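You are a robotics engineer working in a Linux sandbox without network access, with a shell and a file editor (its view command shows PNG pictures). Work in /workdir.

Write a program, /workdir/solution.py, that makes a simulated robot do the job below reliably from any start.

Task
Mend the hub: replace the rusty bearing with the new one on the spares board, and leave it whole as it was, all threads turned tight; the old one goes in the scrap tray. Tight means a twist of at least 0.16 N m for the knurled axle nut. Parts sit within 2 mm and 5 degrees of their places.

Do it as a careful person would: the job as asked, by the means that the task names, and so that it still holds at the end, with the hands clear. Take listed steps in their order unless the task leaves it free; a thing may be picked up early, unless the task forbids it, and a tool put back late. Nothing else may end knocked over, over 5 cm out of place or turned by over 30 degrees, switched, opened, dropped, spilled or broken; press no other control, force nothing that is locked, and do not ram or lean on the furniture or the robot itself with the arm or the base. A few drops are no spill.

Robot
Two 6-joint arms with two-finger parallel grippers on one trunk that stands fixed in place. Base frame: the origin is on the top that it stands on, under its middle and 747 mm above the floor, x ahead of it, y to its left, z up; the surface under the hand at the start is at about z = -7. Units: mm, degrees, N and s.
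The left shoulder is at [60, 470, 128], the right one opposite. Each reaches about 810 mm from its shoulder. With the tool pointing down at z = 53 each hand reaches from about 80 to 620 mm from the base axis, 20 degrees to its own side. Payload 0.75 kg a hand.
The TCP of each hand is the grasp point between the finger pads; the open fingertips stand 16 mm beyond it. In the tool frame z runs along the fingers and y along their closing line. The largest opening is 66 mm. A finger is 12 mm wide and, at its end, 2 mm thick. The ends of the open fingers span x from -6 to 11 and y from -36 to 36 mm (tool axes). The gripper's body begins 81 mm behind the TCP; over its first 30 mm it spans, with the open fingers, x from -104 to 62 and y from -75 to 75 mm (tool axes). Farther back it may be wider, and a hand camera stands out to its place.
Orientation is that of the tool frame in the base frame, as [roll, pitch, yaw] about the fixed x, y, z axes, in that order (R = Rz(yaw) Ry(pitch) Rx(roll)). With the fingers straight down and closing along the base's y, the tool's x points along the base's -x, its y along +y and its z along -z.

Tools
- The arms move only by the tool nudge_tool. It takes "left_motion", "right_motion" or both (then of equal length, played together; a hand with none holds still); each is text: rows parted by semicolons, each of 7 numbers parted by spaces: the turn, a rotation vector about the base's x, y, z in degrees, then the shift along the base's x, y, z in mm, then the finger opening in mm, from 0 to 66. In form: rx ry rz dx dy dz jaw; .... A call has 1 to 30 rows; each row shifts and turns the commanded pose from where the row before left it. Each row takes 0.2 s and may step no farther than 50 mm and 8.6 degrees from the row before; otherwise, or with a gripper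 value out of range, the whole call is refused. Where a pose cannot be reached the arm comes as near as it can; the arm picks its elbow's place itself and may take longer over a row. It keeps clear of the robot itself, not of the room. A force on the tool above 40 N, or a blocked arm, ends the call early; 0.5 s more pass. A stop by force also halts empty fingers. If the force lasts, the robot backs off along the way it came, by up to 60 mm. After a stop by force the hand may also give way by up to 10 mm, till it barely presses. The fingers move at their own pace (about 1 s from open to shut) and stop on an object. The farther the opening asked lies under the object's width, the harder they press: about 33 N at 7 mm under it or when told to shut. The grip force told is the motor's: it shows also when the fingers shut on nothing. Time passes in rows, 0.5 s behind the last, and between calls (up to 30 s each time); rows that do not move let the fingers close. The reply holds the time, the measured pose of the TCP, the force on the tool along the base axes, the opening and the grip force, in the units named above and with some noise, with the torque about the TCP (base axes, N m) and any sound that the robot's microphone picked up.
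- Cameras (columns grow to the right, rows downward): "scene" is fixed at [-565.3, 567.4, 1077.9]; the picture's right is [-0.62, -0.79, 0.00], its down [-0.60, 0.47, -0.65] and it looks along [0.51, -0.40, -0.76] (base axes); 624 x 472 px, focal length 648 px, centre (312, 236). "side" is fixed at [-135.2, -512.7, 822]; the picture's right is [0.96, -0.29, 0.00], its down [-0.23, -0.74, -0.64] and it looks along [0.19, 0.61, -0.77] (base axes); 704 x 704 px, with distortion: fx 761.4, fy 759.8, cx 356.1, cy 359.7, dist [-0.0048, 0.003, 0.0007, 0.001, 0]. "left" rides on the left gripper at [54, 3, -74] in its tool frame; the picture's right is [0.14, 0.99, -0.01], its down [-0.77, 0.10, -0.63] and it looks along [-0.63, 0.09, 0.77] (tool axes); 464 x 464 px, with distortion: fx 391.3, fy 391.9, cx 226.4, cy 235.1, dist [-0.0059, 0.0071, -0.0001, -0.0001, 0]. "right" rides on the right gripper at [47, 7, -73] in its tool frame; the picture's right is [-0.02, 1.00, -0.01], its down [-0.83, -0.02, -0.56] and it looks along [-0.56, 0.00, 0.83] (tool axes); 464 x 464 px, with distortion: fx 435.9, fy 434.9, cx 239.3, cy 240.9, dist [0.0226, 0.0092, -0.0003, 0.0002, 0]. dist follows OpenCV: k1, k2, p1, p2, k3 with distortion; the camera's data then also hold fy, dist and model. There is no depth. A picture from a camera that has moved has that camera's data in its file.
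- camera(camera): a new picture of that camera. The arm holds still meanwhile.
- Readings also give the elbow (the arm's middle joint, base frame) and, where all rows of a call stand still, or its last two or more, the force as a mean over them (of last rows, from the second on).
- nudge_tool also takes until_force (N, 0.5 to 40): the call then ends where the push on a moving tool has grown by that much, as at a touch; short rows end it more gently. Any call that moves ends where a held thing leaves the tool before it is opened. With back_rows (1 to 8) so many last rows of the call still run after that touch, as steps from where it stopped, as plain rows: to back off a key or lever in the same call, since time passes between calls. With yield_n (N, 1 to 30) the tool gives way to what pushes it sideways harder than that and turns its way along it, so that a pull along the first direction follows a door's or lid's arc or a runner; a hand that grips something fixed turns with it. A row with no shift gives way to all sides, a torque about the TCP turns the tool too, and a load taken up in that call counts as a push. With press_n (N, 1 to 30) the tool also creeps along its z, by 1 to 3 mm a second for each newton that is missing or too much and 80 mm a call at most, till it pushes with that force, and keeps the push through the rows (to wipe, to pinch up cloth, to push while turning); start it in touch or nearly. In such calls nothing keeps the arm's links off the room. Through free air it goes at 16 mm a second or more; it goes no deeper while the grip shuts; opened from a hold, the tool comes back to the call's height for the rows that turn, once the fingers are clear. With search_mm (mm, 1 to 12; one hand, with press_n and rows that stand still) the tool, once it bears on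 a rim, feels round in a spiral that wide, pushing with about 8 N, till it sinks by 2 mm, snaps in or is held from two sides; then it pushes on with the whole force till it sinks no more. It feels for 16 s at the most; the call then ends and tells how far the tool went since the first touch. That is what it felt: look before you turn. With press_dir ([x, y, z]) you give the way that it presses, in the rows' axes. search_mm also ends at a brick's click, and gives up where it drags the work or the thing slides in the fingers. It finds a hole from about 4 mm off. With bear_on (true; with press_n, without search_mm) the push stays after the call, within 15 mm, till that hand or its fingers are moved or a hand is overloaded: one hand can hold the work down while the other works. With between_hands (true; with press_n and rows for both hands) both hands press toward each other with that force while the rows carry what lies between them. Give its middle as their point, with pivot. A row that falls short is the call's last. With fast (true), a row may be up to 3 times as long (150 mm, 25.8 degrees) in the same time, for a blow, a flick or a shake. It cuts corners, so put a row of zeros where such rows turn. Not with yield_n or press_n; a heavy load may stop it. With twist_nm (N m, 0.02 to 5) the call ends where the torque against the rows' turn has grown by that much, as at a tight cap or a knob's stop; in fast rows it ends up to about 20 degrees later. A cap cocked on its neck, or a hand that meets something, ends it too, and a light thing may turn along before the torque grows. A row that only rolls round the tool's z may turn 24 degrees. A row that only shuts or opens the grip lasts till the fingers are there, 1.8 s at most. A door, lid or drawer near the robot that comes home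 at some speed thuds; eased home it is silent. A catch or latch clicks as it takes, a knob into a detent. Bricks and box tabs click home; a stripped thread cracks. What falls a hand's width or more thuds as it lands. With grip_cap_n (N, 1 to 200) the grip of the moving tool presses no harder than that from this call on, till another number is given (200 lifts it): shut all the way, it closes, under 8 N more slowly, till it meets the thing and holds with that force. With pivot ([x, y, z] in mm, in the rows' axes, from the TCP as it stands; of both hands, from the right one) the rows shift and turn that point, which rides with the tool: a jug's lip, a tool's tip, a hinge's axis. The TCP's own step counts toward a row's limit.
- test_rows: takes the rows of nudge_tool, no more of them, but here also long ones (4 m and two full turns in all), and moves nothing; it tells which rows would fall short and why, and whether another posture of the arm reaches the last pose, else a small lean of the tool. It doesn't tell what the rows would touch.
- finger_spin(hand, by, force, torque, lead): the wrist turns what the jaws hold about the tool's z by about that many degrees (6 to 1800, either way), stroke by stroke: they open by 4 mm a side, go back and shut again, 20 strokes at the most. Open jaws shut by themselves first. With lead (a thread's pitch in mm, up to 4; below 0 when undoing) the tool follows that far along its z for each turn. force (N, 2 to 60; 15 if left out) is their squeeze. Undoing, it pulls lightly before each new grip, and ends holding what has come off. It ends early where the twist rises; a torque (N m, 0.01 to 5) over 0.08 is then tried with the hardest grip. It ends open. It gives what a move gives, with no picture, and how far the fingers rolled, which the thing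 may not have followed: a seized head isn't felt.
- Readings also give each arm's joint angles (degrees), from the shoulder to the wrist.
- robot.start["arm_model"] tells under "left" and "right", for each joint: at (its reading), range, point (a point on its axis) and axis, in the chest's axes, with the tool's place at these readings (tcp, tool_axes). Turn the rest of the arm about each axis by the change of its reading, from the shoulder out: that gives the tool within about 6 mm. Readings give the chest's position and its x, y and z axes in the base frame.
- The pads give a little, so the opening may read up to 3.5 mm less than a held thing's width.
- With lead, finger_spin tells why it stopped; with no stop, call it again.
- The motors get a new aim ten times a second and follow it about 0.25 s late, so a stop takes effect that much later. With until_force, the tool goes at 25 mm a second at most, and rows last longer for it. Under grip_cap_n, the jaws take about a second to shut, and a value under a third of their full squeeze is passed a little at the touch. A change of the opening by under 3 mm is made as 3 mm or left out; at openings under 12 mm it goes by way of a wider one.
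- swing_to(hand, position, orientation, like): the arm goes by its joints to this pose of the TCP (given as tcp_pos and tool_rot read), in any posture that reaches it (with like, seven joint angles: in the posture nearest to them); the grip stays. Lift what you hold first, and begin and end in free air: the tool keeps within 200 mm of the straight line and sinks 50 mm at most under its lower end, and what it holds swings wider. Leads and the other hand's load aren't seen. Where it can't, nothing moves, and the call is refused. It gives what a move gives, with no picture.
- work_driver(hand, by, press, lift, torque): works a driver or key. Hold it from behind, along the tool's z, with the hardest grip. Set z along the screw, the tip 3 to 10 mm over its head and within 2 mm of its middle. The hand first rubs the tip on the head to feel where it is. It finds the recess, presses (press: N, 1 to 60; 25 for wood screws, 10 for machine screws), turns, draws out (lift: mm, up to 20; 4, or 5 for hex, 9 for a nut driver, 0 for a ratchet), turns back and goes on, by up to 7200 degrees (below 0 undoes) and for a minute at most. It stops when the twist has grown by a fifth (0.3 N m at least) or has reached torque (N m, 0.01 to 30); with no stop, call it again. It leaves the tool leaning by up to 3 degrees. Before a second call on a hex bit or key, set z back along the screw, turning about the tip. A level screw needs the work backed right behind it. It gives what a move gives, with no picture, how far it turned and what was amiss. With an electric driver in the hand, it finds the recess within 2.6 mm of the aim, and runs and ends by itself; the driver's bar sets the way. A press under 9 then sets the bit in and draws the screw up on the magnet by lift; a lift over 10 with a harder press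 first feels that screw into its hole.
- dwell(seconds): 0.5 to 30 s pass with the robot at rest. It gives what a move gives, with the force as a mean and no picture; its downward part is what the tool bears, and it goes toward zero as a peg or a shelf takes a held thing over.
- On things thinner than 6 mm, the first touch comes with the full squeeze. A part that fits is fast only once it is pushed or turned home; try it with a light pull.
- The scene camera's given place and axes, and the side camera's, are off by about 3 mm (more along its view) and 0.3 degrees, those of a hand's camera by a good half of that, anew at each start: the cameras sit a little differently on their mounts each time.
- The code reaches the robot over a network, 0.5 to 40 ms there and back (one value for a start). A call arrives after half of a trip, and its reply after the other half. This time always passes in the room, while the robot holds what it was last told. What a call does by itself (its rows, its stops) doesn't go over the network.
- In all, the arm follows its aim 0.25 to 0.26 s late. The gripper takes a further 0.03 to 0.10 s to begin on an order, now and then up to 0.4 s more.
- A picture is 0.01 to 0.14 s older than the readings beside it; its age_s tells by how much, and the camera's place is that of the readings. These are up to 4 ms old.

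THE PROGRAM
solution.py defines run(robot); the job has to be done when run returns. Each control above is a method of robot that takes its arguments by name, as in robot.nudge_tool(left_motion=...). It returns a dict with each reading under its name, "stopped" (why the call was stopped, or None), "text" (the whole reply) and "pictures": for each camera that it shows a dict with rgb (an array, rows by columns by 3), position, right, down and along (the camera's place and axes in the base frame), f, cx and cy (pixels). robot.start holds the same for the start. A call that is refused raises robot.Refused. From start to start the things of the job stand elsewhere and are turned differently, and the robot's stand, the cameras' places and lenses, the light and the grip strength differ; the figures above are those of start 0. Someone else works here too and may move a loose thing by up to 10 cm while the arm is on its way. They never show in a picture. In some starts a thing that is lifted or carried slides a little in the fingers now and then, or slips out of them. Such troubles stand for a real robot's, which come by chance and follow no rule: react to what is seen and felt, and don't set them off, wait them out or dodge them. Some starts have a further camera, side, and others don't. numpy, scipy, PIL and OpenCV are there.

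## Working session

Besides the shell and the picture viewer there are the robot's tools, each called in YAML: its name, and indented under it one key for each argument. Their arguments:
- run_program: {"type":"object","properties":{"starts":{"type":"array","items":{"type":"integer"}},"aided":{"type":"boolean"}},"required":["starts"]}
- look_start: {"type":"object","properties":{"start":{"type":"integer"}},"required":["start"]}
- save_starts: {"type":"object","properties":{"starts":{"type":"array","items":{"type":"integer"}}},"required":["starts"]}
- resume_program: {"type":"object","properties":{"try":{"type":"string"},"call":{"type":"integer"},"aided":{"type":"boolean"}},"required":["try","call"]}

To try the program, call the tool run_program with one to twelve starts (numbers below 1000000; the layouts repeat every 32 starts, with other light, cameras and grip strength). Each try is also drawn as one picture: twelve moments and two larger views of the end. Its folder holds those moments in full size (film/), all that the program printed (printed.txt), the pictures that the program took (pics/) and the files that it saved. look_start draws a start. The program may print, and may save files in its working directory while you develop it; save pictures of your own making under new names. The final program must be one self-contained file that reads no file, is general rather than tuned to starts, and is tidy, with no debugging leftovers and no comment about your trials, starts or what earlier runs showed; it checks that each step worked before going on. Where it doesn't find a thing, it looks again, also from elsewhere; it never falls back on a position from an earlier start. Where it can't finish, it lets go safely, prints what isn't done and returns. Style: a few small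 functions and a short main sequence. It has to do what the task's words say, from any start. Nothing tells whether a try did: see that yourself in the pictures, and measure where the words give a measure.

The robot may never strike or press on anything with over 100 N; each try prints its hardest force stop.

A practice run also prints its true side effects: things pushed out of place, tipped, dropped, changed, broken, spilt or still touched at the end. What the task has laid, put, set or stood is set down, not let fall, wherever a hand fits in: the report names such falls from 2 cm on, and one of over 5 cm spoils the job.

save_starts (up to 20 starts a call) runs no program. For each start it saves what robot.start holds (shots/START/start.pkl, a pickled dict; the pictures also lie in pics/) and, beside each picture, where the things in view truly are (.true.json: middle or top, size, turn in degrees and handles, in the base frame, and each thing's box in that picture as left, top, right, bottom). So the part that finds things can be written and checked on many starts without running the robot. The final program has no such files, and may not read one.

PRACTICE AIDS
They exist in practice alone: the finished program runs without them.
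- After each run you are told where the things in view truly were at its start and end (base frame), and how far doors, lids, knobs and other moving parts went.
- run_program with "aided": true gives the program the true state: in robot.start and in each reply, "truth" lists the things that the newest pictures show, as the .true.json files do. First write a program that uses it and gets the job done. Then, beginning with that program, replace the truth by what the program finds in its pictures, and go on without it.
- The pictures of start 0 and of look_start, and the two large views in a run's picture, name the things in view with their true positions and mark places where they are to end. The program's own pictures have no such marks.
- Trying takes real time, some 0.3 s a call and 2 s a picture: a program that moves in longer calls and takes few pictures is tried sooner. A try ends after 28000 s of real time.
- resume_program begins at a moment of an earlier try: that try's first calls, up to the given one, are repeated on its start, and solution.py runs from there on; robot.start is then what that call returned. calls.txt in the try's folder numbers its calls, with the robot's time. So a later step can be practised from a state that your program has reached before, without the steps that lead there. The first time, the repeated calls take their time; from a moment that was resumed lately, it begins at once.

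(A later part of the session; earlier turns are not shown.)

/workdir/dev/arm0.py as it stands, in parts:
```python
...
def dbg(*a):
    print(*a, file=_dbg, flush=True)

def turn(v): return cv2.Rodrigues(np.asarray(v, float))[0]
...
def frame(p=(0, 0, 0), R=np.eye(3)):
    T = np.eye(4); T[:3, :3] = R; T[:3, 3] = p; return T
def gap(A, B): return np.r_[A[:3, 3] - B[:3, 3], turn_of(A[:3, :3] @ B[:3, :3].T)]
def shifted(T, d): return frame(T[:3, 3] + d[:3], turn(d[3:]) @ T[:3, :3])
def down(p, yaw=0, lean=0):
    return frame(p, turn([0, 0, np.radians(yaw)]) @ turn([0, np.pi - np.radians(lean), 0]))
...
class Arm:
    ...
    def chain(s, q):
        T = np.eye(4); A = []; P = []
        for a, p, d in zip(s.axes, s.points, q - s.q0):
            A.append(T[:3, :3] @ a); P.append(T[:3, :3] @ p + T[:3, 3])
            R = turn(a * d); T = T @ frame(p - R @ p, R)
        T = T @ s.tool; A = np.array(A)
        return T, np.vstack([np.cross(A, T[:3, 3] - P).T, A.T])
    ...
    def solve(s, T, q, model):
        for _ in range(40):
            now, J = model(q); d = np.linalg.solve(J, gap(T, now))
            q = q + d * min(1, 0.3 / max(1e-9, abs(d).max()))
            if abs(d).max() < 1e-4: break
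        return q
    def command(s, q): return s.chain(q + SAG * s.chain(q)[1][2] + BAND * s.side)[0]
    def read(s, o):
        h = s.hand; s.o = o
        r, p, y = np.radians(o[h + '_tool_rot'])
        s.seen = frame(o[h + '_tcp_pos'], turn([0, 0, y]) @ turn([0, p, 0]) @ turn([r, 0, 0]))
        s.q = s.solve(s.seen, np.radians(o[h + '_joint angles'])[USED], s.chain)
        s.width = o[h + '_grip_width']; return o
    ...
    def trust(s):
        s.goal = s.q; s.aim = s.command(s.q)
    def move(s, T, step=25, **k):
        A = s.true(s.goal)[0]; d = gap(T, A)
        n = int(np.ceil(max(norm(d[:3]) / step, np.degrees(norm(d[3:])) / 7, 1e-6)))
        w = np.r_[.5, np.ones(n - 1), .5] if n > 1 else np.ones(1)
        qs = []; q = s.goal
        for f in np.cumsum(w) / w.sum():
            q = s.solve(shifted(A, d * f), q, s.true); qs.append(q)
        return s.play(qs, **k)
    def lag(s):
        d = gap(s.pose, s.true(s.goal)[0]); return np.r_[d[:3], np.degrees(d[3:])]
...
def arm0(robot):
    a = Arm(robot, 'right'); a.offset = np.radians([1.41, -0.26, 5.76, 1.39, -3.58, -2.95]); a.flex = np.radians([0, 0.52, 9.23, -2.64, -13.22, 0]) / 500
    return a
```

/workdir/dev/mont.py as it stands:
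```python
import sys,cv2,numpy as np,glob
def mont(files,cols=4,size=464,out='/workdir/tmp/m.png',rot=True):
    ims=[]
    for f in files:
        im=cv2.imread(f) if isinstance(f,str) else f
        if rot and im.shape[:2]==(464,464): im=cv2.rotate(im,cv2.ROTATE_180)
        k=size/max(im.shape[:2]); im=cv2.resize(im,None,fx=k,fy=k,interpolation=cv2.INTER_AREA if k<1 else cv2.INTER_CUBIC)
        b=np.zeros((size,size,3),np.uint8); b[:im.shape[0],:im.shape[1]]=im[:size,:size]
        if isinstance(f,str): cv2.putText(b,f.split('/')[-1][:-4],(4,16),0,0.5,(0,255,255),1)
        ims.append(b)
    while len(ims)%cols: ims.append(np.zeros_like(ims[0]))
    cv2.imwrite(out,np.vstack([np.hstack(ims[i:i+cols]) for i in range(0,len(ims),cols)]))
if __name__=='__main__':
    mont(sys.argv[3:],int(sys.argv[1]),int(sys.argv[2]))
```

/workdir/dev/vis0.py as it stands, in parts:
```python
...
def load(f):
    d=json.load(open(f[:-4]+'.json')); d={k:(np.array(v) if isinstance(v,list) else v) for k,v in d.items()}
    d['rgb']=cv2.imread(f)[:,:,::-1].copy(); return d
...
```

resume_program:
  try: "006_start0"
  call: 45
  aided: true

```text
start 0: the program ran to its end; ended at 90 s after 29 calls; force stops 0; side effects: none; picture: runs/009_start0/film.png
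truly, at the start (base frame, mm): axle stand middle [124.0, -10.0, 66.0], turned -114.0 degrees; bearing middle [26.0, -232.0, 6.0], turned -92.0 degrees; hub shell middle [124.0, -10.0, 78.0], turned -114.0 degrees; bearing middle [124.0, -10.0, 110.0], turned -114.0 degrees; dust cap middle [124.0, -10.0, 122.0], turned -114.0 degrees; knurled axle nut middle [124.0, -10.0, 138.0], turned 176.0 degrees; scrap tray top [31.0, 247.0, -4.0], turned 138.0 degrees; hub leaflet middle [358.0, -44.0, 125.0], turned -74.0 degrees; orange t-shirt middle [358.0, 458.0, 25.0], its own corners (two of the hem, then the upper outer ends) [[348.0, 544.0, -6.0], [362.0, 466.0, -6.0], [257.0, 415.0, -6.0], [435.0, 511.0, -6.0]], the middle of its top edge [325.0, 370.0, -5.0], 21% lying open; scrap tray middle [31.0, 247.0, 3.0], turned -42.0 degrees; spares board middle [49.0, -253.0, -3.0], turned -74.0 degrees
truly, at the end (base frame, mm): axle stand middle [124.0, -10.0, 66.0], turned -114.0 degrees; bearing middle [26.0, -232.0, 6.0], turned -92.0 degrees; hub shell middle [124.0, -10.0, 78.0], turned -114.0 degrees; bearing middle [124.0, -10.0, 110.0], turned -114.0 degrees; dust cap middle [124.0, -10.0, 122.0], turned -114.0 degrees; knurled axle nut middle [124.0, -10.0, 143.0], turned -116.0 degrees; scrap tray top [31.0, 247.0, -4.0], turned 138.0 degrees; spares board middle [49.0, -253.0, -3.0], turned -74.0 degrees; hub leaflet middle [358.0, -44.0, 125.0], turned -74.0 degrees; orange t-shirt middle [358.0, 458.0, 25.0], its own corners (two of the hem, then the upper outer ends) [[348.0, 544.0, -6.0], [362.0, 466.0, -6.0], [257.0, 415.0, -6.0], [435.0, 511.0, -6.0]], the middle of its top edge [325.0, 370.0, -5.0], 21% lying open; scrap tray middle [31.0, 247.0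, 3.0], turned -42.0 degrees
```

```bash
cd /workdir && d=$(ls -d runs/* | tail -1); cat $d/dbg.txt; ls $d $d/pics; tail -3 runs/006_start0/calls.txt
```

```text
begin t 56.2 p [125.32  -4.41 146.85] lag [0. 0. 0. 0. 0. 0.] F [2.0, 16.1, 2.0] M [-0.24, -0.15, -0.06] g 25.0 12.6 []
STOPPED stopped in row 13 (right hand): the held thing left the tool; the commanded pose is now the measured one
  reach [ 200. -150.  200.] [2.9, 1.6, 0.5] [ 0.45 -0.14  0.28  0.09 -0.11 -0.14]
  truth [('knurled axle nut', [124.0, -10.0, 143.0], -116.0, 0, [137.0, 149.0])]
  reach [ 200. -200.   60.] [1.2, 0.7, 0.9, 1.3, 1.0, 1.3] [ 0.37  0.67  0.62  0.21 -0.13  0.11]
  truth [('knurled axle nut', [124.0, -10.0, 143.0], -116.0, 0, [137.0, 149.0])]
  reach [ 200. -200.   25.] [1.6, 2.1, 1.4, 0.7, 2.3, 1.5] [-0.23 -0.05 -0.25 -0.01 -0.13 -0.02]
  truth [('knurled axle nut', [124.0, -10.0, 143.0], -116.0, 0, [137.0, 149.0])]
down t 84.3 p [ 200.22 -200.13   20.56] lag [ 0.22 -0.13  0.56  0.33  0.02  0.15] F [1.0, 1.9, 4.1] M [-0.28, 0.05, 0.05] g 21.1 0.1 []
down t 85.7 p [ 200.05 -200.18   16.88] lag [ 0.05 -0.18  0.88  0.28 -0.05  0.14] F [0.3, 1.9, 5.5] M [-0.27, 0.04, 0.1] g 21.1 0.0 []
down t 87.0 p [ 200.42 -200.13   12.98] lag [ 0.42 -0.13  0.98  0.24  0.05  0.12] F [0.9, 2.1, 4.6] M [-0.26, 0.04, 0.08] g 21.1 0.1 []
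down t 88.4 p [ 199.95 -200.56    8.87] lag [-0.05 -0.56  0.87  0.18  0.06  0.11] F [1.1, 1.9, 5.9] M [-0.28, 0.04, 0.05] g 21.1 0.1 []
down t 89.7 p [ 200.06 -200.38    4.48] lag [ 0.06 -0.38  0.48  0.13  0.08  0.1 ] F [0.6, 1.7, 5.4] M [-0.28, 0.08, 0.08] g 21.1 0.0 []
  truth [('knurled axle nut', [124.0, -10.0, 143.0], -116.0, 0, [137.0, 149.0])]
  truth [('knurled axle nut', [124.0, -10.0, 143.0], -116.0, 0, [137.0, 149.0])]
runs/009_start0:
calls.txt
dbg.txt
film
film.png
pics
printed.txt
solution.py

runs/009_start0/pics:
065_right.json
065_right.png
074_right.json
074_right.png
084_right.json
084_right.png
091_right.json
091_right.png
092_side.json
092_side.png
63 79.8 s camera
64 81.1 s nudge_tool
65 81.1 s camera
```

resume_program:
  try: "006_start0"
  call: 65
  aided: true

```text
start 0: the program ran to its end; ended at 116 s after 30 calls; force stops 0; side effects: hub nut is still touched; picture: runs/010_start0/film.png
truly, at the start (base frame, mm): axle stand middle [124.0, -10.0, 66.0], turned -114.0 degrees; bearing middle [26.0, -232.0, 6.0], turned -92.0 degrees; hub shell middle [124.0, -10.0, 78.0], turned -114.0 degrees; bearing middle [124.0, -10.0, 110.0], turned -114.0 degrees; dust cap middle [124.0, -10.0, 122.0], turned -114.0 degrees; knurled axle nut middle [124.0, -10.0, 138.0], turned 176.0 degrees; scrap tray top [31.0, 247.0, -4.0], turned 138.0 degrees; hub leaflet middle [358.0, -44.0, 125.0], turned -74.0 degrees; orange t-shirt middle [358.0, 458.0, 25.0], its own corners (two of the hem, then the upper outer ends) [[348.0, 544.0, -6.0], [362.0, 466.0, -6.0], [257.0, 415.0, -6.0], [435.0, 511.0, -6.0]], the middle of its top edge [325.0, 370.0, -5.0], 21% lying open; scrap tray middle [31.0, 247.0, 3.0], turned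 -42.0 degrees; spares board middle [49.0, -253.0, -3.0], turned -74.0 degrees
truly, at the end (base frame, mm): axle stand middle [117.0, -12.0, 66.0], turned -107.0 degrees; bearing middle [26.0, -232.0, 6.0], turned -92.0 degrees; hub shell middle [117.0, -12.0, 78.0], turned -107.0 degrees; bearing middle [117.0, -12.0, 110.0], turned -107.0 degrees; dust cap middle [117.0, -12.0, 122.0], turned -33.0 degrees; knurled axle nut middle [209.0, -192.0, 11.0], turned -24.0 degrees; scrap tray top [31.0, 247.0, -4.0], turned 138.0 degrees; spares board middle [49.0, -253.0, -3.0], turned -74.0 degrees; hub leaflet middle [358.0, -44.0, 125.0], turned -74.0 degrees; orange t-shirt middle [358.0, 458.0, 25.0], its own corners (two of the hem, then the upper outer ends) [[348.0, 544.0, -6.0], [362.0, 466.0, -6.0], [257.0, 415.0, -6.0], [435.0, 511.0, -6.0]], the middle of its top edge [325.0, 370.0, -5.0], 21% lying open; scrap tray middle [31.0, 247.0, 3.0], turned -42.0 degrees
```

```bash
cd /workdir && cat > dev/last.sh <<'EOF'
d=$(ls -d /workdir/runs/* | tail -1); echo $d $(tail -1 $d/calls.txt); cat $d/dbg.txt | cut -c1-${W:-330}
ls $d/pics/*.png 2>/dev/null | grep -v 000_ | tail -${N:-12} > /tmp/fs; [ -s /tmp/fs ] && python3 /workdir/dev/mont.py ${1:-3} ${2:-464} $(cat /tmp/fs)
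EOF
bash dev/last.sh
```

```text
/workdir/runs/010_start0 95 116.0 s camera
begin t 81.1 p [123.63  -4.78 175.53] lag [0. 0. 0. 0. 0. 0.] F [-0.1, 0.5, -6.0] M [0.29, 0.1, 0.01] g 23.7 6.7 ['taken']
  reach [ 200. -150.  200.] [7.3, 0.9, 0.4] [ 0.12 -0.26 -0.26  0.18 -0.22  0.06]
  truth [('knurled axle nut', [205.0, -154.0, 200.0], -24.0, 7, [192.0, 208.0])]
  reach [ 200. -200.   60.] [1.9, 1.1, 0.7, 1.3, 1.1, 1.8] [-0.34  0.84  0.56  0.12 -0.02 -0.08]
  truth [('knurled axle nut', [206.0, -197.0, 64.0], -24.0, 6, [56.0, 72.0])]
  reach [ 200. -200.   25.] [1.2, 1.3, 1.2, 1.8, 1.7, 1.8] [ 0.83  2.    2.92  0.42 -0.17 -0.02]
  truth [('knurled axle nut', [208.0, -193.0, 32.0], -24.0, 6, [24.0, 40.0])]
down t 110.6 p [ 200.91 -199.6    22.59] lag [ 0.91  0.4   2.59  0.27  0.13 -0.34] F [0.5, 1.9, 5.6] M [-0.19, 0.17, -0.04] g 23.7 6.9 []
down t 111.9 p [ 201.43 -198.68   18.07] lag [ 1.43  1.32  2.07  0.4   0.04 -0.36] F [0.2, 0.9, 4.4] M [-0.2, 0.21, -0.05] g 23.7 6.2 []
down t 113.3 p [ 201.58 -198.63   14.18] lag [ 1.58  1.37  2.18  0.36  0.05 -0.37] F [1.4, 1.0, 5.5] M [-0.2, 0.22, -0.08] g 23.7 6.8 []
down t 114.6 p [ 201.31 -198.75    9.98] lag [ 1.31  1.26  1.98  0.3   0.07 -0.59] F [0.4, 0.9, 5.3] M [-0.18, 0.19, -0.05] g 23.7 6.7 []
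down t 115.9 p [ 201.05 -199.44    6.17] lag [ 1.05  0.56  2.17  0.25  0.08 -0.5 ] F [1.1, 0.7, 5.9] M [-0.19, 0.24, -0.11] g 23.7 6.8 []
  truth [('knurled axle nut', [209.0, -192.0, 11.0], -24.0, 6, [3.0, 18.0])]
  truth [('knurled axle nut', [209.0, -192.0, 11.0], -24.0, 6, [3.0, 18.0])]
```

View /workdir/tmp/m.png

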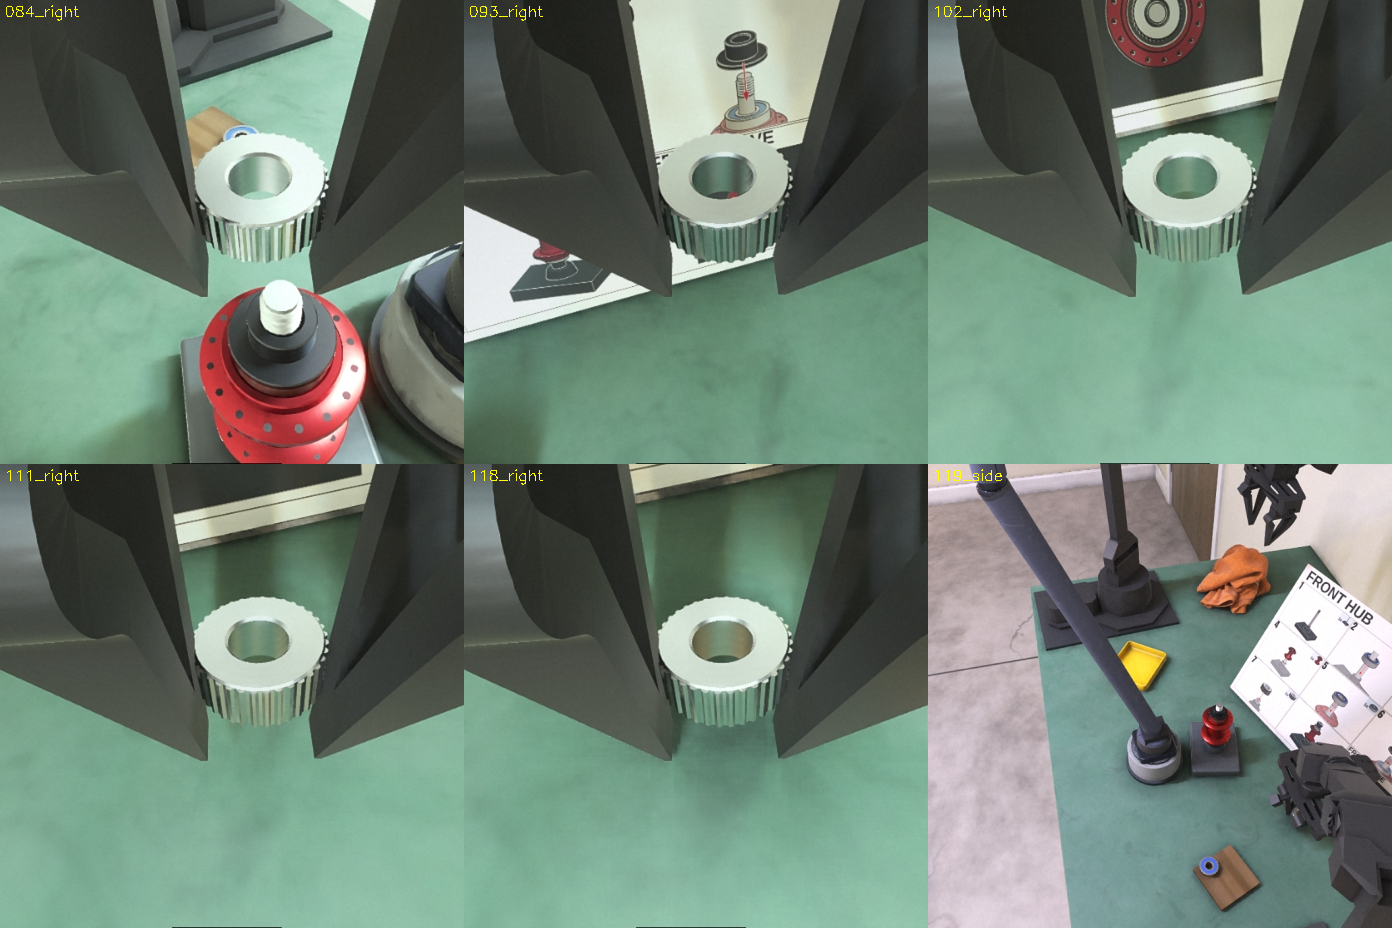

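```bash
cd /workdir && cat > dev/e8.py <<'EOF'
def run(robot):
    a = arm0(robot); a.jaw = 18; rng = np.random.default_rng(0); D = []
    a.move(down([200, -200, 100]))
    for i in range(90):
        T = down([rng.uniform(130, 230), rng.uniform(-330, -160), rng.uniform(45, 130)] if i % 30 < 15 else [rng.uniform(130, 220), rng.uniform(-300, 40), rng.uniform(190, 250)], rng.uniform(-20, 120) if i > 10 else 0)
        if i > 44: T = shifted(T, np.r_[0, 0, 0, np.radians(rng.uniform(-18, 18, 2)), 0])
        if i % 15 == 0: a.move(down([190, -190, 220], 40))
        a.move(T); q = a.goal; E = [a.lag()[:3]]
        if i < 6 or 15 <= i < 21:
            side = np.sign(np.linalg.solve(a.chain(q)[1], [0.01, 0, -1, 0, 0, 0]))
            for k in range(5):
                if k: a.trust()
                b = q - side * np.radians(.5)
                rows = []
                for qq, sd in ((b, -side), (b, -side), (b, side), ((b + q) / 2, side), (q, side)):
                    a.side = sd; aim = a.command(qq); d = gap(aim, a.aim); a.aim, a.goal = aim, qq
                    rows.append(' '.join('%.4f' % v for v in (*np.degrees(d[3:]), *d[:3], a.jaw)))
                a.read(robot.nudge_tool(right_motion=';'.join(rows))); E.append(a.lag()[:3])
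            dbg(*[e.round(1) for e in E])
        t0 = [t for t in a.o.get('truth', []) if 'nut' in t['name']]
        t = [t for t in robot.camera(camera='right')['truth'] if 'nut' in t['name']]
        if i < 2: dbg(t0, t)
        D.append((a.q, a.side, a.seen, t[0]))
        pickle.dump(D, open('D.pkl', 'wb'))
EOF
cat dev/arm0.py dev/e8.py > solution.py
```

```text
(no output)
```

resume_program:
  try: "010_start0"
  call: 95
  aided: true

```text
start 0: the program ran to its end; ended at 444 s after 247 calls; force stops 0; side effects: hub nut is still touched; picture: runs/011_start0/film.png
truly, at the start (base frame, mm): axle stand middle [124.0, -10.0, 66.0], turned -114.0 degrees; bearing middle [26.0, -232.0, 6.0], turned -92.0 degrees; hub shell middle [124.0, -10.0, 78.0], turned -114.0 degrees; bearing middle [124.0, -10.0, 110.0], turned -114.0 degrees; dust cap middle [124.0, -10.0, 122.0], turned -114.0 degrees; knurled axle nut middle [124.0, -10.0, 138.0], turned 176.0 degrees; scrap tray top [31.0, 247.0, -4.0], turned 138.0 degrees; hub leaflet middle [358.0, -44.0, 125.0], turned -74.0 degrees; orange t-shirt middle [358.0, 458.0, 25.0], its own corners (two of the hem, then the upper outer ends) [[348.0, 544.0, -6.0], [362.0, 466.0, -6.0], [257.0, 415.0, -6.0], [435.0, 511.0, -6.0]], the middle of its top edge [325.0, 370.0, -5.0], 21% lying open; scrap tray middle [31.0, 247.0, 3.0], turned -42.0 degrees; spares board middle [49.0, -253.0, -3.0], turned -74.0 degrees
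truly, at the end (base frame, mm): axle stand middle [117.0, -12.0, 66.0], turned -107.0 degrees; bearing middle [26.0, -232.0, 6.0], turned -92.0 degrees; hub shell middle [117.0, -12.0, 78.0], turned -107.0 degrees; bearing middle [117.0, -12.0, 110.0], turned -107.0 degrees; dust cap middle [117.0, -12.0, 122.0], turned -33.0 degrees; knurled axle nut middle [193.0, -46.0, 221.0], turned 26.0 degrees; scrap tray top [31.0, 247.0, -4.0], turned 138.0 degrees; hub leaflet middle [358.0, -44.0, 125.0], turned -74.0 degrees; spares board middle [49.0, -253.0, -3.0], turned -74.0 degrees; orange t-shirt middle [358.0, 458.0, 25.0], its own corners (two of the hem, then the upper outer ends) [[348.0, 544.0, -6.0], [362.0, 466.0, -6.0], [257.0, 415.0, -6.0], [435.0, 511.0, -6.0]], the middle of its top edge [325.0, 370.0, -5.0], 21% lying open; scrap tray middle [31.0, 247.0, 3.0], turned -42.0 degrees
```

```bash
cd /workdir && W=700 bash dev/last.sh
```

```text
/workdir/runs/011_start0 342 443.7 s camera
[-1.8 -3.  -4.8] [-1.8 -3.5 -4.8] [-0.1  1.1  0.3] [ 0.2 -0.3 -0.1] [ 0.2 -0.7 -0.3] [ 0.8  0.1 -0.4]
[{'name': 'knurled axle nut', 'centre': [204.0, -281.0, 52.0], 'size': [27.0, 25.0, 12.0], 'yaw': -19.0, 'tilt': 6, 'foot_top_z': [45.0, 60.0]}] [{'name': 'knurled axle nut', 'centre': [204.0, -281.0, 52.0], 'size': [27.0, 25.0, 12.0], 'yaw': -19.0, 'tilt': 6, 'foot_top_z': [45.0, 60.0]}]
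[1.1 0.4 0.2] [1.  1.  0.2] [-0.9 -0.3  0.1] [ 0.7 -0.5 -0.2] [-0.   0.2  0.4] [-0.4 -0.1  0.5]
[{'name': 'knurled axle nut', 'centre': [138.0, -191.0, 125.0], 'size': [27.0, 25.0, 12.0], 'yaw': -19.0, 'tilt': 6, 'foot_top_z': [117.0, 133.0]}] [{'name': 'knurled axle nut', 'centre': [138.0, -191.0, 125.0], 'size': [27.0, 25.0, 12.0], 'yaw': -19.0, 'tilt': 6, 'foot_top_z': [117.0, 133.0]}]
[-1.1 -0.2  0.1] [ 0.3 -0.4  0.4] [-0.4  0.1  0.3] [-0.5 -0.4 -0.3] [-0.2  0.6  0.5] [0.4 0.6 0. ]
[0.6 0.3 0.6] [0.3 0.7 0. ] [ 0.1 -0.4  0.1] [ 0.8 -0.5 -0.1] [-0.7  0.3  0. ] [ 0.2 -0.2 -0.2]
[-0.9 -0.3 -0.1] [-0.1 -0.1 -0.6] [ 0.2 -0.4  0.3] [-0.7  1.  -0.1] [ 0.2 -0.1  0.3] [ 0.  -0.  -0.3]
[ 0.2  0.8 -0.6] [-0.2 -0.2 -0.4] [ 0.1 -0.2  0.5] [-0.   0.2 -0.3] [ 1.1 -0.5  0.3] [-1.8 -0.1 -0. ]
[-0.5  0.1  0.7] [ 0.3  0.7 -2.9] [-0.3 -0.1 -1.3] [-0.1  0.2  2.6] [-0.2 -0.2 -0.5] [-0.7  0.  -1.1]
[-1.7  0.1  0.7] [-1.4 -0.2  0.7] [ 0.5 -0.7  0.4] [0.4 1.  0.6] [-0.4 -1.  -0.3] [0.9 0.5 0.1]
[0.5 0.6 0.3] [1.3 0.7 0.2] [-0.4 -0.4 -0.2] [ 0.3  0.4 -0.4] [-0.2 -0.2  0.3] [-0.6  0.3 -0. ]
[-0.1 -0.1  0.6] [-1.  -0.6  1. ] [-0.5  0.9 -0.1] [ 0.2 -0.3  0.6] [-0.2 -0.2  0. ] [-0.3 -0.1 -0.4]
[ 0.5  0.6 -1.4] [-0.2  0.9 -0.2] [ 0.3  0.1 -1.1] [-0.1 -0.5  0.6] [ 0.1  0.5 -0.3] [0.4 0.3 0.5]
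[-0.4 -0.2  0.3] [ 0.4  0.7 -2.1] [ 0.2  0.3 -0.3] [ 0.3 -0.3  0.1] [-0.4  0.6 -0.1] [ 0.6 -0.1 -0. ]
STOPPED stopped in row 10 (right hand): the arm was blocked (upper arm on something outside); the commanded pose is now the measured one
```

```bash
cd /workdir && cat > tmp/a8.py <<'EOF'
import sys,os; sys.path.insert(0,'dev'); os.chdir('/workdir/tmp'); sys.path.insert(0,'/workdir/dev')
from arm0 import *
from scipy.optimize import least_squares
class R: start=pickle.load(open('/workdir/shots/0/start.pkl','rb'))
a=Arm(R,'right'); D=pickle.load(open('/workdir/runs/011_start0/D.pkl','rb'))
Q=np.array([d[0] for d in D]);SD=np.array([d[1] for d in D]);P=np.array([d[3]['centre'] for d in D]);TL=np.array([d[3]['tilt'] for d in D]);YW=np.array([d[3]['yaw'] for d in D])
print(np.degrees(Q.min(0)),np.degrees(Q.max(0)))
for i in np.flatnonzero(abs(SD).sum(1)==0): print('blocked',i,np.degrees(Q[i]),P[i])
Jz=np.array([a.chain(q)[1][2] for q in Q])/300
def model(x,terms):
    d=np.tile(x[:6],(len(Q),1)); k=12
    for t in terms:
        F={'flex':Jz,'gain':Q-Q.mean(0),'side':SD,'sign':np.tanh(Jz*30),'flex2':np.c_[0*Jz[:,0],Jz[:,2],Jz[:,4],0*Jz[:,:3]],'sq':(Q-Q.mean(0))**2}[t]
        d=d+F*x[k:k+6];k+=6
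    return [a.chain(q)[0]@frame(x[6:9],turn(np.radians(x[9:12]))) for q in Q+np.radians(d)]
def res(x,terms):
    Ts=np.array(model(x,terms))
    yw=np.degrees(np.arctan2(-Ts[:,1,0],-Ts[:,0,0]))
    return np.c_[Ts[:,:3,3]-P,np.degrees(np.arccos(-Ts[:,2,2]))-TL,(yw-YW-19+180)%360-180]
for terms in([],['flex'],['gain'],['side'],['sign'],['flex','gain'],['flex','side'],['flex','sign'],['flex','gain','side','sign'],['flex','gain','side','sign','flex2','sq']):
    x0=np.zeros(12+6*len(terms));x0[:6]=[1.4,0,2,1.4,-3,-3];x0[10]=5;x0[11]=-38
    x=least_squares(lambda x:np.r_[res(x,terms).ravel(),(x-x0)*.03],x0,loss='soft_l1').x
    print(terms,'rms',np.sqrt((res(x,terms)**2).mean(0))); print('   ',*x.reshape(-1,6))
EOF
python3 tmp/a8.py
```

```text
[ 26.59 -31.44  15.91 -18.32  50.21 -73.94] [ 82.43  43.83 143.55  21.8  125.67  97.86]
blocked 56 [ 60.32 -30.49 120.96   0.19  75.55  21.05] [ 181. -236.  228.]
[] rms [2.48 2.03 1.26 0.64 0.72]
    [ 1.07 -0.37  0.45  2.1  -2.52 15.46] [-10.08   4.58  -0.34   1.77   5.14 -19.34]
['flex'] rms [2.46 1.95 0.73 0.53 0.72]
    [ 1.07 -1.83  2.16  2.1  -2.62 15.48] [-10.3    4.64   2.52   1.8    5.8  -19.31] [-0.   -0.73  1.81 -3.67 -1.92  0.72]
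['gain'] rms [2.24 2.06 0.96 0.5  0.68]
    [ 1.22 -0.97  0.94  1.97 -3.33 15.57] [-10.13   4.22   0.27   1.82   5.92 -19.23] [-0.98  0.88  0.26 -2.14  0.71  0.08]
['side'] rms [2.44 1.98 1.22 0.62 0.71]
    [ 1.13 -0.39  0.45  1.99 -2.54 15.49] [-10.12   4.48  -0.23   1.83   5.24 -19.32] [-0.07  0.04  0.01 -0.25  0.06  0.16]
['sign'] rms [2.52 1.88 1.22 0.64 0.71]
    [ 1.09 -0.18  1.17  2.1  -2.55 15.47] [-10.32   4.51  -0.15   1.68   5.09 -19.35] [-0.    0.18  0.77 -0.33  0.21 30.33]
['flex', 'gain'] rms [2.31 2.06 0.67 0.52 0.66]
    [ 1.27 -1.58  2.65  1.92 -3.22 15.59] [-10.13   4.2   -0.52   1.77   5.89 -19.21] [-0.   -0.66  1.9  -2.06 -2.53  0.57] [-1.08  0.1   0.16 -0.76  1.14  0.07]
['flex', 'side'] rms [2.39 2.   0.71 0.54 0.71]
    [ 1.11 -1.82  2.18  2.05 -2.7  15.48] [-10.28   4.53   2.3    1.85   5.86 -19.31] [-0.   -0.72  1.78 -2.64 -2.01  0.65] [-0.06  0.02  0.01 -0.17  0.06  0.17]
['flex', 'sign'] rms [2.46 1.95 0.72 0.54 0.71]
    [ 1.07 -0.91  2.05  2.07 -2.66 15.48] [-10.3    4.62   2.54   1.79   5.79 -19.31] [-0.   -0.72  1.74 -2.17 -2.5   0.63] [-0.    0.91 -0.05 -0.19  0.13 26.43]
['flex', 'gain', 'side', 'sign'] rms [2.28 2.05 0.65 0.52 0.65]
    [ 1.26 -0.78  2.31  1.91 -3.28 15.57] [-10.16   4.19  -0.54   1.82   5.89 -19.23] [ 0.   -0.63  1.81  0.29 -3.13  0.56] [-0.93  0.11  0.14 -1.37  1.1  -0.02] [-0.03  0.02  0.01 -0.11  0.04  0.11] [-0.    0.78 -0.29 -0.07  0.12 19.24]
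['flex', 'gain', 'side', 'sign', 'flex2', 'sq'] rms [2.21 1.81 0.64 0.57 0.71]
    [ 1.18 -0.3   0.2   2.15 -2.72 15.5 ] [-10.35   4.09   0.93   1.84   5.51 -19.3 ] [-0.    0.55 -1.99  1.75 -1.72  0.62] [-0.72  1.49  0.55 -2.86  0.09 -0.06] [-0.02  0.02 -0.01 -0.09  0.01  0.14] [-0.    0.3   1.81 -0.02  0.13 21.29] [-0.   -0.64  4.01 -0.   -0.    0.  ] [-1.58 -1.33  0.62 -0.84  0.45 -0.08]
```

```bash
cd /workdir && sed -i 's/turn(np.radians(x\[9:12\]))/turn(np.radians([x[9],x[10],0]))/; s/(yw-YW-19+180)/(yw-YW-x[11]+180)/; s/x0\[11\]=-38/x0[11]=19/' tmp/a8.py && cat >> tmp/a8.py <<'EOF'
    if terms==['flex']: keep=res(x,terms)
print(np.c_[keep[::3],np.degrees(Q[::3])].round(1))
EOF
python3 tmp/a8.py | cut -c1-250
```

```text
[ 26.59 -31.44  15.91 -18.32  50.21 -73.94] [ 82.43  43.83 143.55  21.8  125.67  97.86]
blocked 56 [ 60.32 -30.49 120.96   0.19  75.55  21.05] [ 181. -236.  228.]
[] rms [2.45 2.04 1.28 0.66 0.54]
    [ 1.03 -0.37  0.46  2.16 -2.52 13.4 ] [-10.24   4.2   -0.33   2.39   4.84   1.5 ]
['flex'] rms [2.43 1.96 0.75 0.55 0.53]
    [ 1.04 -1.86  2.18  2.16 -2.65 13.91] [-10.42   4.34   2.56   2.6    5.46   1.02] [ 0.   -0.74  1.81 -3.64 -1.91  0.41]
['gain'] rms [2.21 2.06 0.97 0.51 0.48]
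    [ 1.18 -0.98  0.94  2.04 -3.32 13.87] [-10.27   3.92   0.35   2.63   5.57   1.21] [-0.95  0.89  0.26 -2.14  0.71  0.03]
['side'] rms [2.41 1.99 1.23 0.63 0.54]
    [ 1.1  -0.4   0.46  2.05 -2.54 13.18] [-10.3    4.05  -0.21   2.46   4.93   1.79] [-0.07  0.04  0.01 -0.25  0.06  0.07]
['sign'] rms [2.48 1.89 1.23 0.66 0.55]
    [ 1.05 -0.18  1.18  2.17 -2.57 13.16] [-10.49   4.07  -0.14   2.3    4.8    1.74] [ 0.    0.18  0.77 -0.32  0.22 14.2 ]
['flex', 'gain'] rms [2.28 2.06 0.68 0.53 0.47]
    [ 1.23 -1.6   2.64  1.99 -3.22 13.42] [-10.29   3.81  -0.41   2.53   5.56   1.71] [-0.   -0.67  1.88 -1.18 -2.48  0.28] [-1.05  0.11  0.16 -1.28  1.11  0.02]
['flex', 'side'] rms [2.36 2.01 0.72 0.55 0.53]
    [ 1.08 -1.85  2.2   2.1  -2.71 13.61] [-10.43   4.18   2.33   2.63   5.52   1.35] [-0.   -0.73  1.78 -2.61 -1.99  0.41] [-0.06  0.02  0.01 -0.17  0.06  0.08]
['flex', 'sign'] rms [2.43 1.95 0.73 0.56 0.53]
    [ 1.04 -0.93  2.06  2.14 -2.68 13.71] [-10.44   4.28   2.59   2.57   5.46   1.22] [ 0.   -0.74  1.75 -2.31 -2.48  0.36] [ 0.    0.93 -0.06 -0.17  0.13 11.67]
['flex', 'gain', 'side', 'sign'] rms [2.25 2.06 0.66 0.54 0.47]
    [ 1.23 -0.79  2.29  1.97 -3.29 13.53] [-10.31   3.82  -0.5    2.59   5.55   1.6 ] [-0.   -0.63  1.79  1.11 -3.09  0.23] [-0.91  0.13  0.14 -1.93  1.1   0.02] [-0.03  0.02  0.   -0.12  0.04  0.01] [-0.    0.79 -0.3  -0.05  0.13  6.91]
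['flex', 'gain', 'side', 'sign', 'flex2', 'sq'] rms [2.18 1.81 0.66 0.58 0.53]
    [ 1.16 -0.3   0.18  2.2  -2.74 14.8 ] [-10.41   3.96   1.03   2.68   5.13   0.12] [-0.    0.51 -2.09  2.41 -1.61  0.29] [-0.71  1.48  0.56 -3.38  0.05  0.02] [-0.02  0.02 -0.02 -0.1   0.01  0.04] [-0.    0.3   1.88  0.    0.13  9.76] [ 0.   -0.57
[[  2.3   0.   -0.2   0.3  -0.1  52.8 -11.7 138.9  -1.5  55.8  57.4]
 [  0.4   0.5  -0.    0.7   0.1  58.    4.9 120.6  -1.2  57.5  62.4]
 [  2.6  -2.1  -0.5   0.4  -0.4  63.6 -10.8 138.1  -1.4  55.5  67.5]
 [  1.2   1.7  -0.    0.8  -0.4  55.5  -3.6 119.2  -1.4  68.   59.5]
 [ -0.5  -0.5   0.1   0.6  -0.2  60.8   4.3 114.9  -1.4  64.5   4.5]
 [ -1.4   0.3   1.2  -0.4   0.3  70.3  21.4  65.9  -1.3  97.1 -27.9]
 [  2.   -0.7  -0.8  -0.1   0.3  64.8 -26.1 115.9  -1.2  94.1  47.5]
 [ -1.    1.    0.3  -0.1   0.4  63.5   3.3  88.4  -1.1  92.5   1.1]
 [ -1.2   1.7   0.7   0.1   0.8  70.1  15.6  65.8  -1.3 102.2  78.3]
 [ -2.3   2.4  -0.1   0.5   1.   69.9  33.8  39.   -1.2 111.4  27.1]
 [  1.1  -1.2   0.1  -0.3  -0.8  57.7  -2.2 128.6  -1.   56.8 -19.1]
 [  0.9  -0.8   0.6   0.8  -0.3  68.   -0.3 116.6  -1.   67.   55.8]
 [  2.1  -1.   -0.5  -0.7  -0.2  54.6 -16.9 136.2  -1.1  63.9 -35.7]
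 [  1.8   3.9  -0.5  -0.4  -0.3  40.6 -22.8 134.   -1.1  71.9   6.6]
 [  1.2  -3.5  -0.8   0.4  -0.4  72.2  -0.3 125.7  -0.8  57.3  42.9]
 [  0.4  -0.    1.2  -0.2  -0.   61.8   1.4  84.8   6.3 114.3  43.2]
 [ -0.6   1.2   1.2   0.5   0.   65.    6.   83.2  -0.3  93.8  62.1]
 [ -3.7   0.   -1.6  -1.3  -0.1  78.1  23.8  65.1 -11.   83.8  32.6]
 [ -0.5  -0.5   0.4   0.4   0.5  75.6  30.7  46.5   5.7 120.5  41.9]
 [ -1.4   0.6   1.1   0.2   0.1  66.1  22.8  61.    5.5  99.1 -22.6]
 [  0.4  -3.    0.3  -1.1  -0.8  65.3   4.9 115.3 -10.8  71.1 -17.5]
 [  0.2  -0.6   1.1  -0.1  -0.1  57.5  -2.5 114.3  17.5  73.    4.5]
 [  1.2   1.7   0.2   0.3  -0.1  32.9 -21.9 133.8  17.1  78.2 -44.5]
 [  1.6  -4.6  -0.9  -0.3  -0.3  72.7  -2.8 129.1 -17.1  62.8   4.3]
 [  1.1  -0.7   0.2  -0.8  -0.3  53.2 -11.3 141.5  21.8  50.2  39.3]
 [ -4.1   0.4  -1.6  -1.2   0.3  74.5  24.6  63.7 -12.7  85.9  16.6]
 [ -3.8  -0.6  -2.   -0.1   0.6  82.4  36.7  42.4 -11.9 107.7  41.3]
 [  0.1  -1.3   0.9   0.3  -0.1  54.9  -3.1  96.9  12.3  91.7 -36.7]
 [  0.3  -1.5  -1.1  -0.2  -0.7  80.9 -21.4 109.8 -11.8  81.8  69.2]
 [ -1.7  -2.1   0.9   0.    0.   73.8  18.5  71.9   4.9  94.8  17.5]]
```

```bash
cd /workdir && cat > tmp/a9.py <<'EOF'
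exec(open('/workdir/tmp/a8.py').read().split('def model')[0])
Ts=np.array([a.chain(q)[0] for q in Q]); Js=np.array([a.chain(q)[1] for q in Q])
E=P-Ts[:,:3,3]
def fit(name,cols):
    A=np.concatenate(cols,2).reshape(-1,sum(c.shape[2] for c in cols)); x=np.linalg.solve(A.T@A+1e-3*np.eye(A.shape[1]),A.T@E.ravel()); r=(A@x).reshape(-1,3)-E
    print(name,r.std(0),x); return r
J=Js[:,:3,:5]*np.pi/180; tool=Ts[:,:3,:3]; I=np.tile(np.eye(3),(len(Q),1,1))
rot=np.stack([np.cross(e,Ts[:,:3,3]-[60,-470,128]) for e in np.eye(3)[:2]],2)*np.pi/180
flex=J[:,:,1:]*Jz[:,None,1:5]
fit('off',[J,tool]); fit('off+t',[J,tool,I]); fit('off+t+rot',[J,tool,I,rot]); fit('flex+t',[J,tool,I,flex]); r=fit('flex+t+rot',[J,tool,I,rot,flex]); fit('+side',[J,tool,I,rot,flex,J*SD[:,None,:5]]); fit('+gain',[J,tool,I,rot,flex,J*(Q-Q.mean(0))[:,None,:5]])
import matplotlib; 
EOF
python3 tmp/a9.py 2>&1| cut -c1-250
```

```text
[ 26.59 -31.44  15.91 -18.32  50.21 -73.94] [ 82.43  43.83 143.55  21.8  125.67  97.86]
blocked 56 [ 60.32 -30.49 120.96   0.19  75.55  21.05] [ 181. -236.  228.]
off [1.98 2.14 1.4 ] [  0.68  -0.38   0.48   2.8   -2.44 -11.27   1.77  -0.93]
off+t [1.6  0.44 0.48] [ -0.47  -0.07  -0.49   1.28  -3.57 -12.09   0.94  -0.43 -15.14  -2.36  -1.75]
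off+t+rot [1.58 0.42 0.46] [ -0.38  -0.09  -0.52   1.28  -3.55 -12.11   0.95  -0.25 -14.9   -2.66  -1.27   0.01   0.27]
flex+t [1.59 0.44 0.48] [ -0.47  -0.06  -0.49   1.29  -3.6  -12.1    0.92  -3.76 -15.16  -2.39  -5.12   0.    -0.01   1.49   1.72]
flex+t+rot [1.57 0.43 0.46] [ -0.38  -0.23  -0.56   1.3   -3.66 -12.13   0.93  -3.3  -14.91  -2.75  -4.38  -0.04   0.3   -0.04  -0.1    1.36   1.67]
+side [1.55 0.42 0.46] [ -0.43  -0.24  -0.55   1.35  -3.69 -12.02   0.89  -3.15 -14.96  -2.69  -4.25  -0.07   0.26  -0.02  -0.1    1.61   1.56   0.04   0.02   0.01  -0.04   0.01]
+gain [1.56 0.44 0.46] [ -0.44  -0.41  -0.99   1.34  -3.14 -12.14   0.94   0.19 -14.82  -2.34  -2.96  -0.15   0.37  -0.03  -0.18   3.43   1.2    0.24   0.01  -0.03  -2.18  -0.66]
Traceback (most recent call last):
  File "/workdir/tmp/a9.py", line 11, in <module>
    import matplotlib;
    ^^^^^^^^^^^^^^^^^
ModuleNotFoundError: No module named 'matplotlib'
```

```bash
cd /workdir && sed -i 's/^import matplotlib.*//' tmp/a9.py && cat >> tmp/a9.py <<'EOF'
r=fit('off+t',[J,tool,I])
for i in range(0,90,2): print(i,r[i].round(1),P[i],YW[i],TL[i],E[i].round(1))
EOF
python3 tmp/a9.py 2>&1| cut -c1-250 | tail -46
```

```text
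off+t [1.6  0.44 0.48] [ -0.47  -0.07  -0.49   1.28  -3.57 -12.09   0.94  -0.43 -15.14  -2.36  -1.75]
0 [ 0.9 -0.3  0.8] [ 204. -281.   52.] -19.0 6 [ 4.  11.8 -0.8]
2 [ 0.4 -0.4 -0. ] [ 200. -205.   94.] -19.0 6 [ 2.  12.5  0.3]
4 [0.4 0.3 0.6] [ 222. -328.  109.] -19.0 6 [ 6.2  9.4 -0.5]
6 [ 0.5 -0.2  0.6] [ 168. -252.   52.] -18.0 6 [ 1.7 13.  -0.4]
8 [ 0.4  0.4 -0.1] [ 197. -266.  133.] -18.0 6 [ 2.8 11.2  0.3]
10 [0.2 0.2 0.4] [ 208. -262.   60.] -18.0 6 [ 4.2 11.5 -0.4]
12 [ 0.1 -0.2 -0.4] [ 222. -161.   77.] 42.0 6 [-3.2 22.5 -0.1]
14 [ 0.6 -0.   0.3] [ 226. -294.  103.] -27.0 6 [ 5.   8.8 -0.1]
16 [ 0.5  0.1 -0.7] [ 140. -179.  200.] 24.0 7 [-4.8 20.1  0.5]
18 [-0.3  0.1 -0.4] [ 152. -268.  226.] 3.0 7 [-0.1 15.8  0.4]
20 [ 0.6  0.2 -0.7] [147. -81. 245.] 23.0 7 [-4.8 19.1  0.6]
22 [1.2 0.  0.2] [222.  27. 218.] 67.0 6 [-10.9  22.1  -0.3]
24 [0.6 0.  0.9] [208. -65. 246.] -23.0 7 [ 0.2  9.8 -0.1]
26 [-13.7   1.4   0.1] [234.  18. 256.] -19.0 6 [15.   8.3  1.2]
28 [0.4 0.2 0.1] [163. -27. 241.] -1.0 7 [-1.5 14.3  0.3]
30 [ 0.5  0.3 -0.1] [ 204. -213.   52.] 63.0 6 [-6.9 23.4 -0.4]
32 [ 0.5  0.4 -0.1] [ 145. -177.   56.] 10.0 6 [-1.9 18.5  0.2]
34 [ 0.6 -0.3  0.7] [ 163. -177.   68.] -21.0 7 [ 0.1 12.7 -0.3]
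36 [-0.  -0.  -0.4] [ 181. -269.   86.] 76.0 6 [-9.2 23.6  0. ]
38 [ 0.6 -0.3 -0. ] [ 196. -177.   61.] 18.0 6 [-0.6 19.9 -0.1]
40 [-0.7  0.   0.8] [ 221. -332.   80.] -27.0 6 [ 7.5  7.9 -0.7]
42 [-0.   0.2 -0.6] [ 150. -172.   56.] 15.0 6 [-1.7 19.6  0.7]
44 [-0.8  0.9 -0.7] [ 154. -275.  124.] 85.0 6 [-12.   22.7   0.3]
46 [ 0.4 -0.   0.4] [199. -67. 251.] 92.0 11 [-13.8  21.8   4. ]
48 [ 0.7 -0.7  0.8] [ 222. -113.  225.] -11.0 7 [ 0.9 13.1 -0.2]
50 [-0.3  0.5 -0.2] [ 182. -185.  204.] 55.0 19 [-7.6 21.7 -5.6]
52 [-0.7  0.3 -0.1] [ 169. -286.  239.] -28.0 20 [ 3.4  8.2 -4.3]
54 [ 1.1  0.3 -0.4] [147. -26. 227.] 20.0 22 [-4.9 17.4 -5.4]
56 [-1.  -0.2  0.3] [ 181. -236.  228.] 25.0 12 [-0.8 18.8  7.5]
58 [-0.3  0.3  0.3] [ 215. -277.  242.] 15.0 26 [ 2.1 14.8 -8.1]
60 [ 0.6 -1.1 -0. ] [ 208. -181.   73.] 72.0 18 [-12.1  24.7  -5.2]
62 [-0.4 -0.2  0.4] [ 213. -297.  112.] 76.0 15 [-1.3 17.2  3.5]
64 [ 0.3 -0.5  0.4] [ 188. -177.  104.] 4.0 11 [ 2.6 16.7  2.2]
66 [-0.6 -0.   0.1] [ 189. -299.  129.] 59.0 16 [ 0.7 19.4  0.8]
68 [ 0.7 -0.5  0.3] [ 223. -159.   75.] -15.0 17 [ 3.  12.8 -3.8]
70 [-0.3 -0.   0.3] [ 213. -223.   89.] 89.0 22 [-12.3  22.   -7.4]
72 [ 0.1 -0.2  0.1] [ 163. -237.   48.] -13.0 22 [ 8.1 11.2 -1.1]
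74 [-0.4  0.1  0.3] [ 207. -218.   55.] -3.0 3 [ 2.7 15.2  1.6]
76 [ 0.9  0.1 -0.5] [169. -55. 239.] 7.0 23 [-2.6 15.5 -5.1]
78 [ 0.5 -0.4 -0.6] [160.  37. 196.] 24.0 11 [-4.4 19.4  0.3]
80 [-0.4 -0.3 -0.7] [ 158. -278.  207.] 97.0 21 [-14.   21.5  -5. ]
82 [ 0.8 -0.1  0.1] [196. -59. 244.] 79.0 20 [-13.1  21.5  -5.8]
84 [-1.3  0.3 -0.2] [ 141. -186.  251.] -1.0 11 [-2.9 14.1  6.3]
86 [ 0.7 -0.5 -0.6] [212. -28. 237.] 49.0 13 [-7.  21.7 -2.3]
88 [-0.8 -0.1  0.5] [ 203. -258.  227.] 21.0 12 [ 2.6 17.6 -1.2]
```

```bash
cd /workdir && cat > tmp/a9.py <<'EOF'
exec(open('/workdir/tmp/a8.py').read().split('def model')[0].replace("Q=np.array([d[0]","D.pop(26);Q=np.array([d[0]"))
Ts=np.array([a.chain(q)[0] for q in Q]); Js=np.array([a.chain(q)[1] for q in Q])
def links(q):
    T=np.eye(4);o=[]
    for ax,p,d in zip(a.axes,a.points,q-a.q0):
        R=turn(ax*d); T=T@frame(p-R@p,R); o.append(T[:3,:3])
    return o
LK=np.array([links(q) for q in Q])
def model(x,terms):
    d=np.tile(x[:6],(len(Q),1)); k=12; t=np.zeros((len(Q),3)); B=np.eye(4)
    for m in terms:
        if m=='t': t=t+x[k:k+3]
        elif m=='rot': B=frame([60,-470,128])@frame(R=turn(np.radians([x[k],x[k+1],0])))@frame([-60,470,-128])
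        elif m[0]=='L': t=t+LK[:,int(m[1])]@x[k:k+3]
        else: d=d+{'flex':Jz,'gain':Q-Q.mean(0),'side':SD,'sign':np.tanh(Jz*30),'sq':(Q-Q.mean(0))**2}[m]*x[k:k+6]
        k+=6
    return [frame(tt)@B@a.chain(q)[0]@frame(x[6:9],turn(np.radians([x[9],x[10],0]))) for q,tt in zip(Q+np.radians(d),t)]
def res(x,terms):
    Ts=np.array(model(x,terms)); yw=np.degrees(np.arctan2(-Ts[:,1,0],-Ts[:,0,0]))
    return np.c_[Ts[:,:3,3]-P,np.degrees(np.arccos(-Ts[:,2,2]))-TL,(yw-YW-x[11]+180)%360-180]
for terms in(['t'],['L0'],['L1'],['L2'],['t','rot'],['t','flex'],['t','side'],['t','sign'],['t','gain'],['gain','sq'],['t','L0','L1','L2'],['t','sign','flex','side','rot']):
    x0=np.zeros(12+6*len(terms));x0[:6]=[0,0,0,1.4,-3,-3];x0[10]=5;x0[11]=19;x0[6]=-12
    x=least_squares(lambda x:np.r_[res(x,terms).ravel(),(x-x0)*.02,x[5]+3],x0).x
    print(terms,'rms',np.sqrt((res(x,terms)**2).mean(0))); print('   ',*x.reshape(-1,6))
EOF
python3 tmp/a9.py 2>&1| cut -c1-330 | tail -46
```

```text
[ 26.59 -31.44  26.51 -18.32  50.21 -73.94] [ 82.43  41.54 143.55  21.8  125.67  97.86]
blocked 55 [ 60.32 -30.49 120.96   0.19  75.55  21.05] [ 181. -236.  228.]
['t'] rms [0.61 0.42 0.39 0.35 0.5 ]
    [-0.29 -0.06 -0.55  1.09 -3.4  -2.1 ] [-11.88   0.37   0.42   0.59   6.87  16.05] [-14.9   -1.95  -2.23   0.     0.     0.  ]
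['L0'] rms [1.02 2.06 0.49 0.41 0.49]
    [ 0.52 -0.16  0.15  0.84 -4.2  -2.2 ] [-11.21   1.    -0.92   0.39   7.1   17.  ] [-10.3   -3.05  -0.77   0.     0.     0.  ]
['L1'] rms [1.13 1.94 1.05 0.67 0.46]
    [  1.22  48.46 -48.43   0.89  -2.47  -2.22] [-11.19   0.69   0.93   0.56   5.75  17.66] [ -56.6  -105.67  223.36    0.      0.      0.  ]
['L2'] rms [1.01 2.05 1.02 0.54 0.5 ]
    [ 0.51 -0.49  2.07  0.83 -4.67 -2.28] [-11.17   0.95   0.34   0.38   6.32  17.  ] [-8.93 -0.22  7.04  0.    0.    0.  ]
['t', 'rot'] rms [0.55 0.4  0.33 0.32 0.51]
    [-0.19 -0.23 -0.61  1.05 -3.37 -2.06] [-11.9    0.36   0.56   0.75   6.72  16.13] [-14.71  -2.27  -1.73  -0.    -0.     0.  ] [-0.14  0.37  0.    0.    0.    0.  ]
['t', 'flex'] rms [0.59 0.42 0.38 0.35 0.5 ]
    [-0.28 -0.05 -0.42  1.11 -3.32 -2.09] [-11.88   0.34  -0.41   0.61   6.78  16.05] [-14.64  -1.71  -3.13  -0.    -0.     0.  ] [ 0.    0.    0.17 -0.02  0.44  1.19]
['t', 'side'] rms [0.6  0.43 0.37 0.35 0.48]
    [-0.28 -0.07 -0.54  1.1  -3.42 -2.16] [-11.84   0.36   0.57   0.59   6.88  16.09] [-14.78  -1.97  -2.08   0.    -0.     0.  ] [-0.    0.02  0.01 -0.03  0.    0.15]
['t', 'sign'] rms [0.6  0.41 0.39 0.35 0.5 ]
    [-0.29 -0.03 -0.27  1.11 -3.4  -2.13] [-11.89   0.34   0.11   0.6    6.82  16.08] [-14.71  -1.82  -2.57  -0.     0.     0.  ] [ 0.    0.03  0.27 -0.03  0.08 28.28]
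['t', 'gain'] rms [0.6  0.41 0.39 0.33 0.49]
    [-0.27  0.02 -0.46  1.11 -3.56 -2.11] [-11.85   0.32   0.03   0.59   6.85  16.09] [-14.77  -2.12  -1.75  -0.     0.     0.  ] [-0.09  0.01  0.07 -0.08  0.31  0.16]
['gain', 'sq'] rms [1.46 1.77 0.8  0.58 0.65]
    [ 1.16 -1.2   1.07  2.19 -3.63 -1.83] [-11.12   0.95   0.9    1.14   6.34  17.07] [-0.66  1.21  0.27 -2.12  0.64  0.05] [-1.45 -1.47  0.56 -1.27 -0.42 -0.15]
['t', 'L0', 'L1', 'L2'] rms [0.59 0.43 0.39 0.36 0.5 ]
    [-0.33 -2.05  1.48  1.04 -3.38 -2.12] [-11.9    0.38   0.56   0.55   6.85  16.04] [-14.89  -2.46  -0.94   0.     0.     0.  ] [ 0.02  0.44 -0.94  0.   -0.   -0.  ] [ 3.93  7.66 -6.43 -0.   -0.    0.  ] [-0.1   0.24  0.1   0.    0.    0.  ]
['t', 'sign', 'flex', 'side', 'rot'] rms [0.52 0.41 0.33 0.32 0.49]
    [-0.15 -0.2  -0.28  1.07 -3.41 -2.13] [-11.9    0.33  -0.6    0.78   6.68  16.21] [-14.38  -2.16  -2.98  -0.    -0.    -0.  ] [ 0.    0.2   0.28  0.03  0.07 29.04] [-0.   -0.03  0.03 -0.07  0.4   0.93] [-0.02  0.01  0.01 -0.01  0.    0.13] [-0.23  0.42  0.    0.    0.    0.  ]
```

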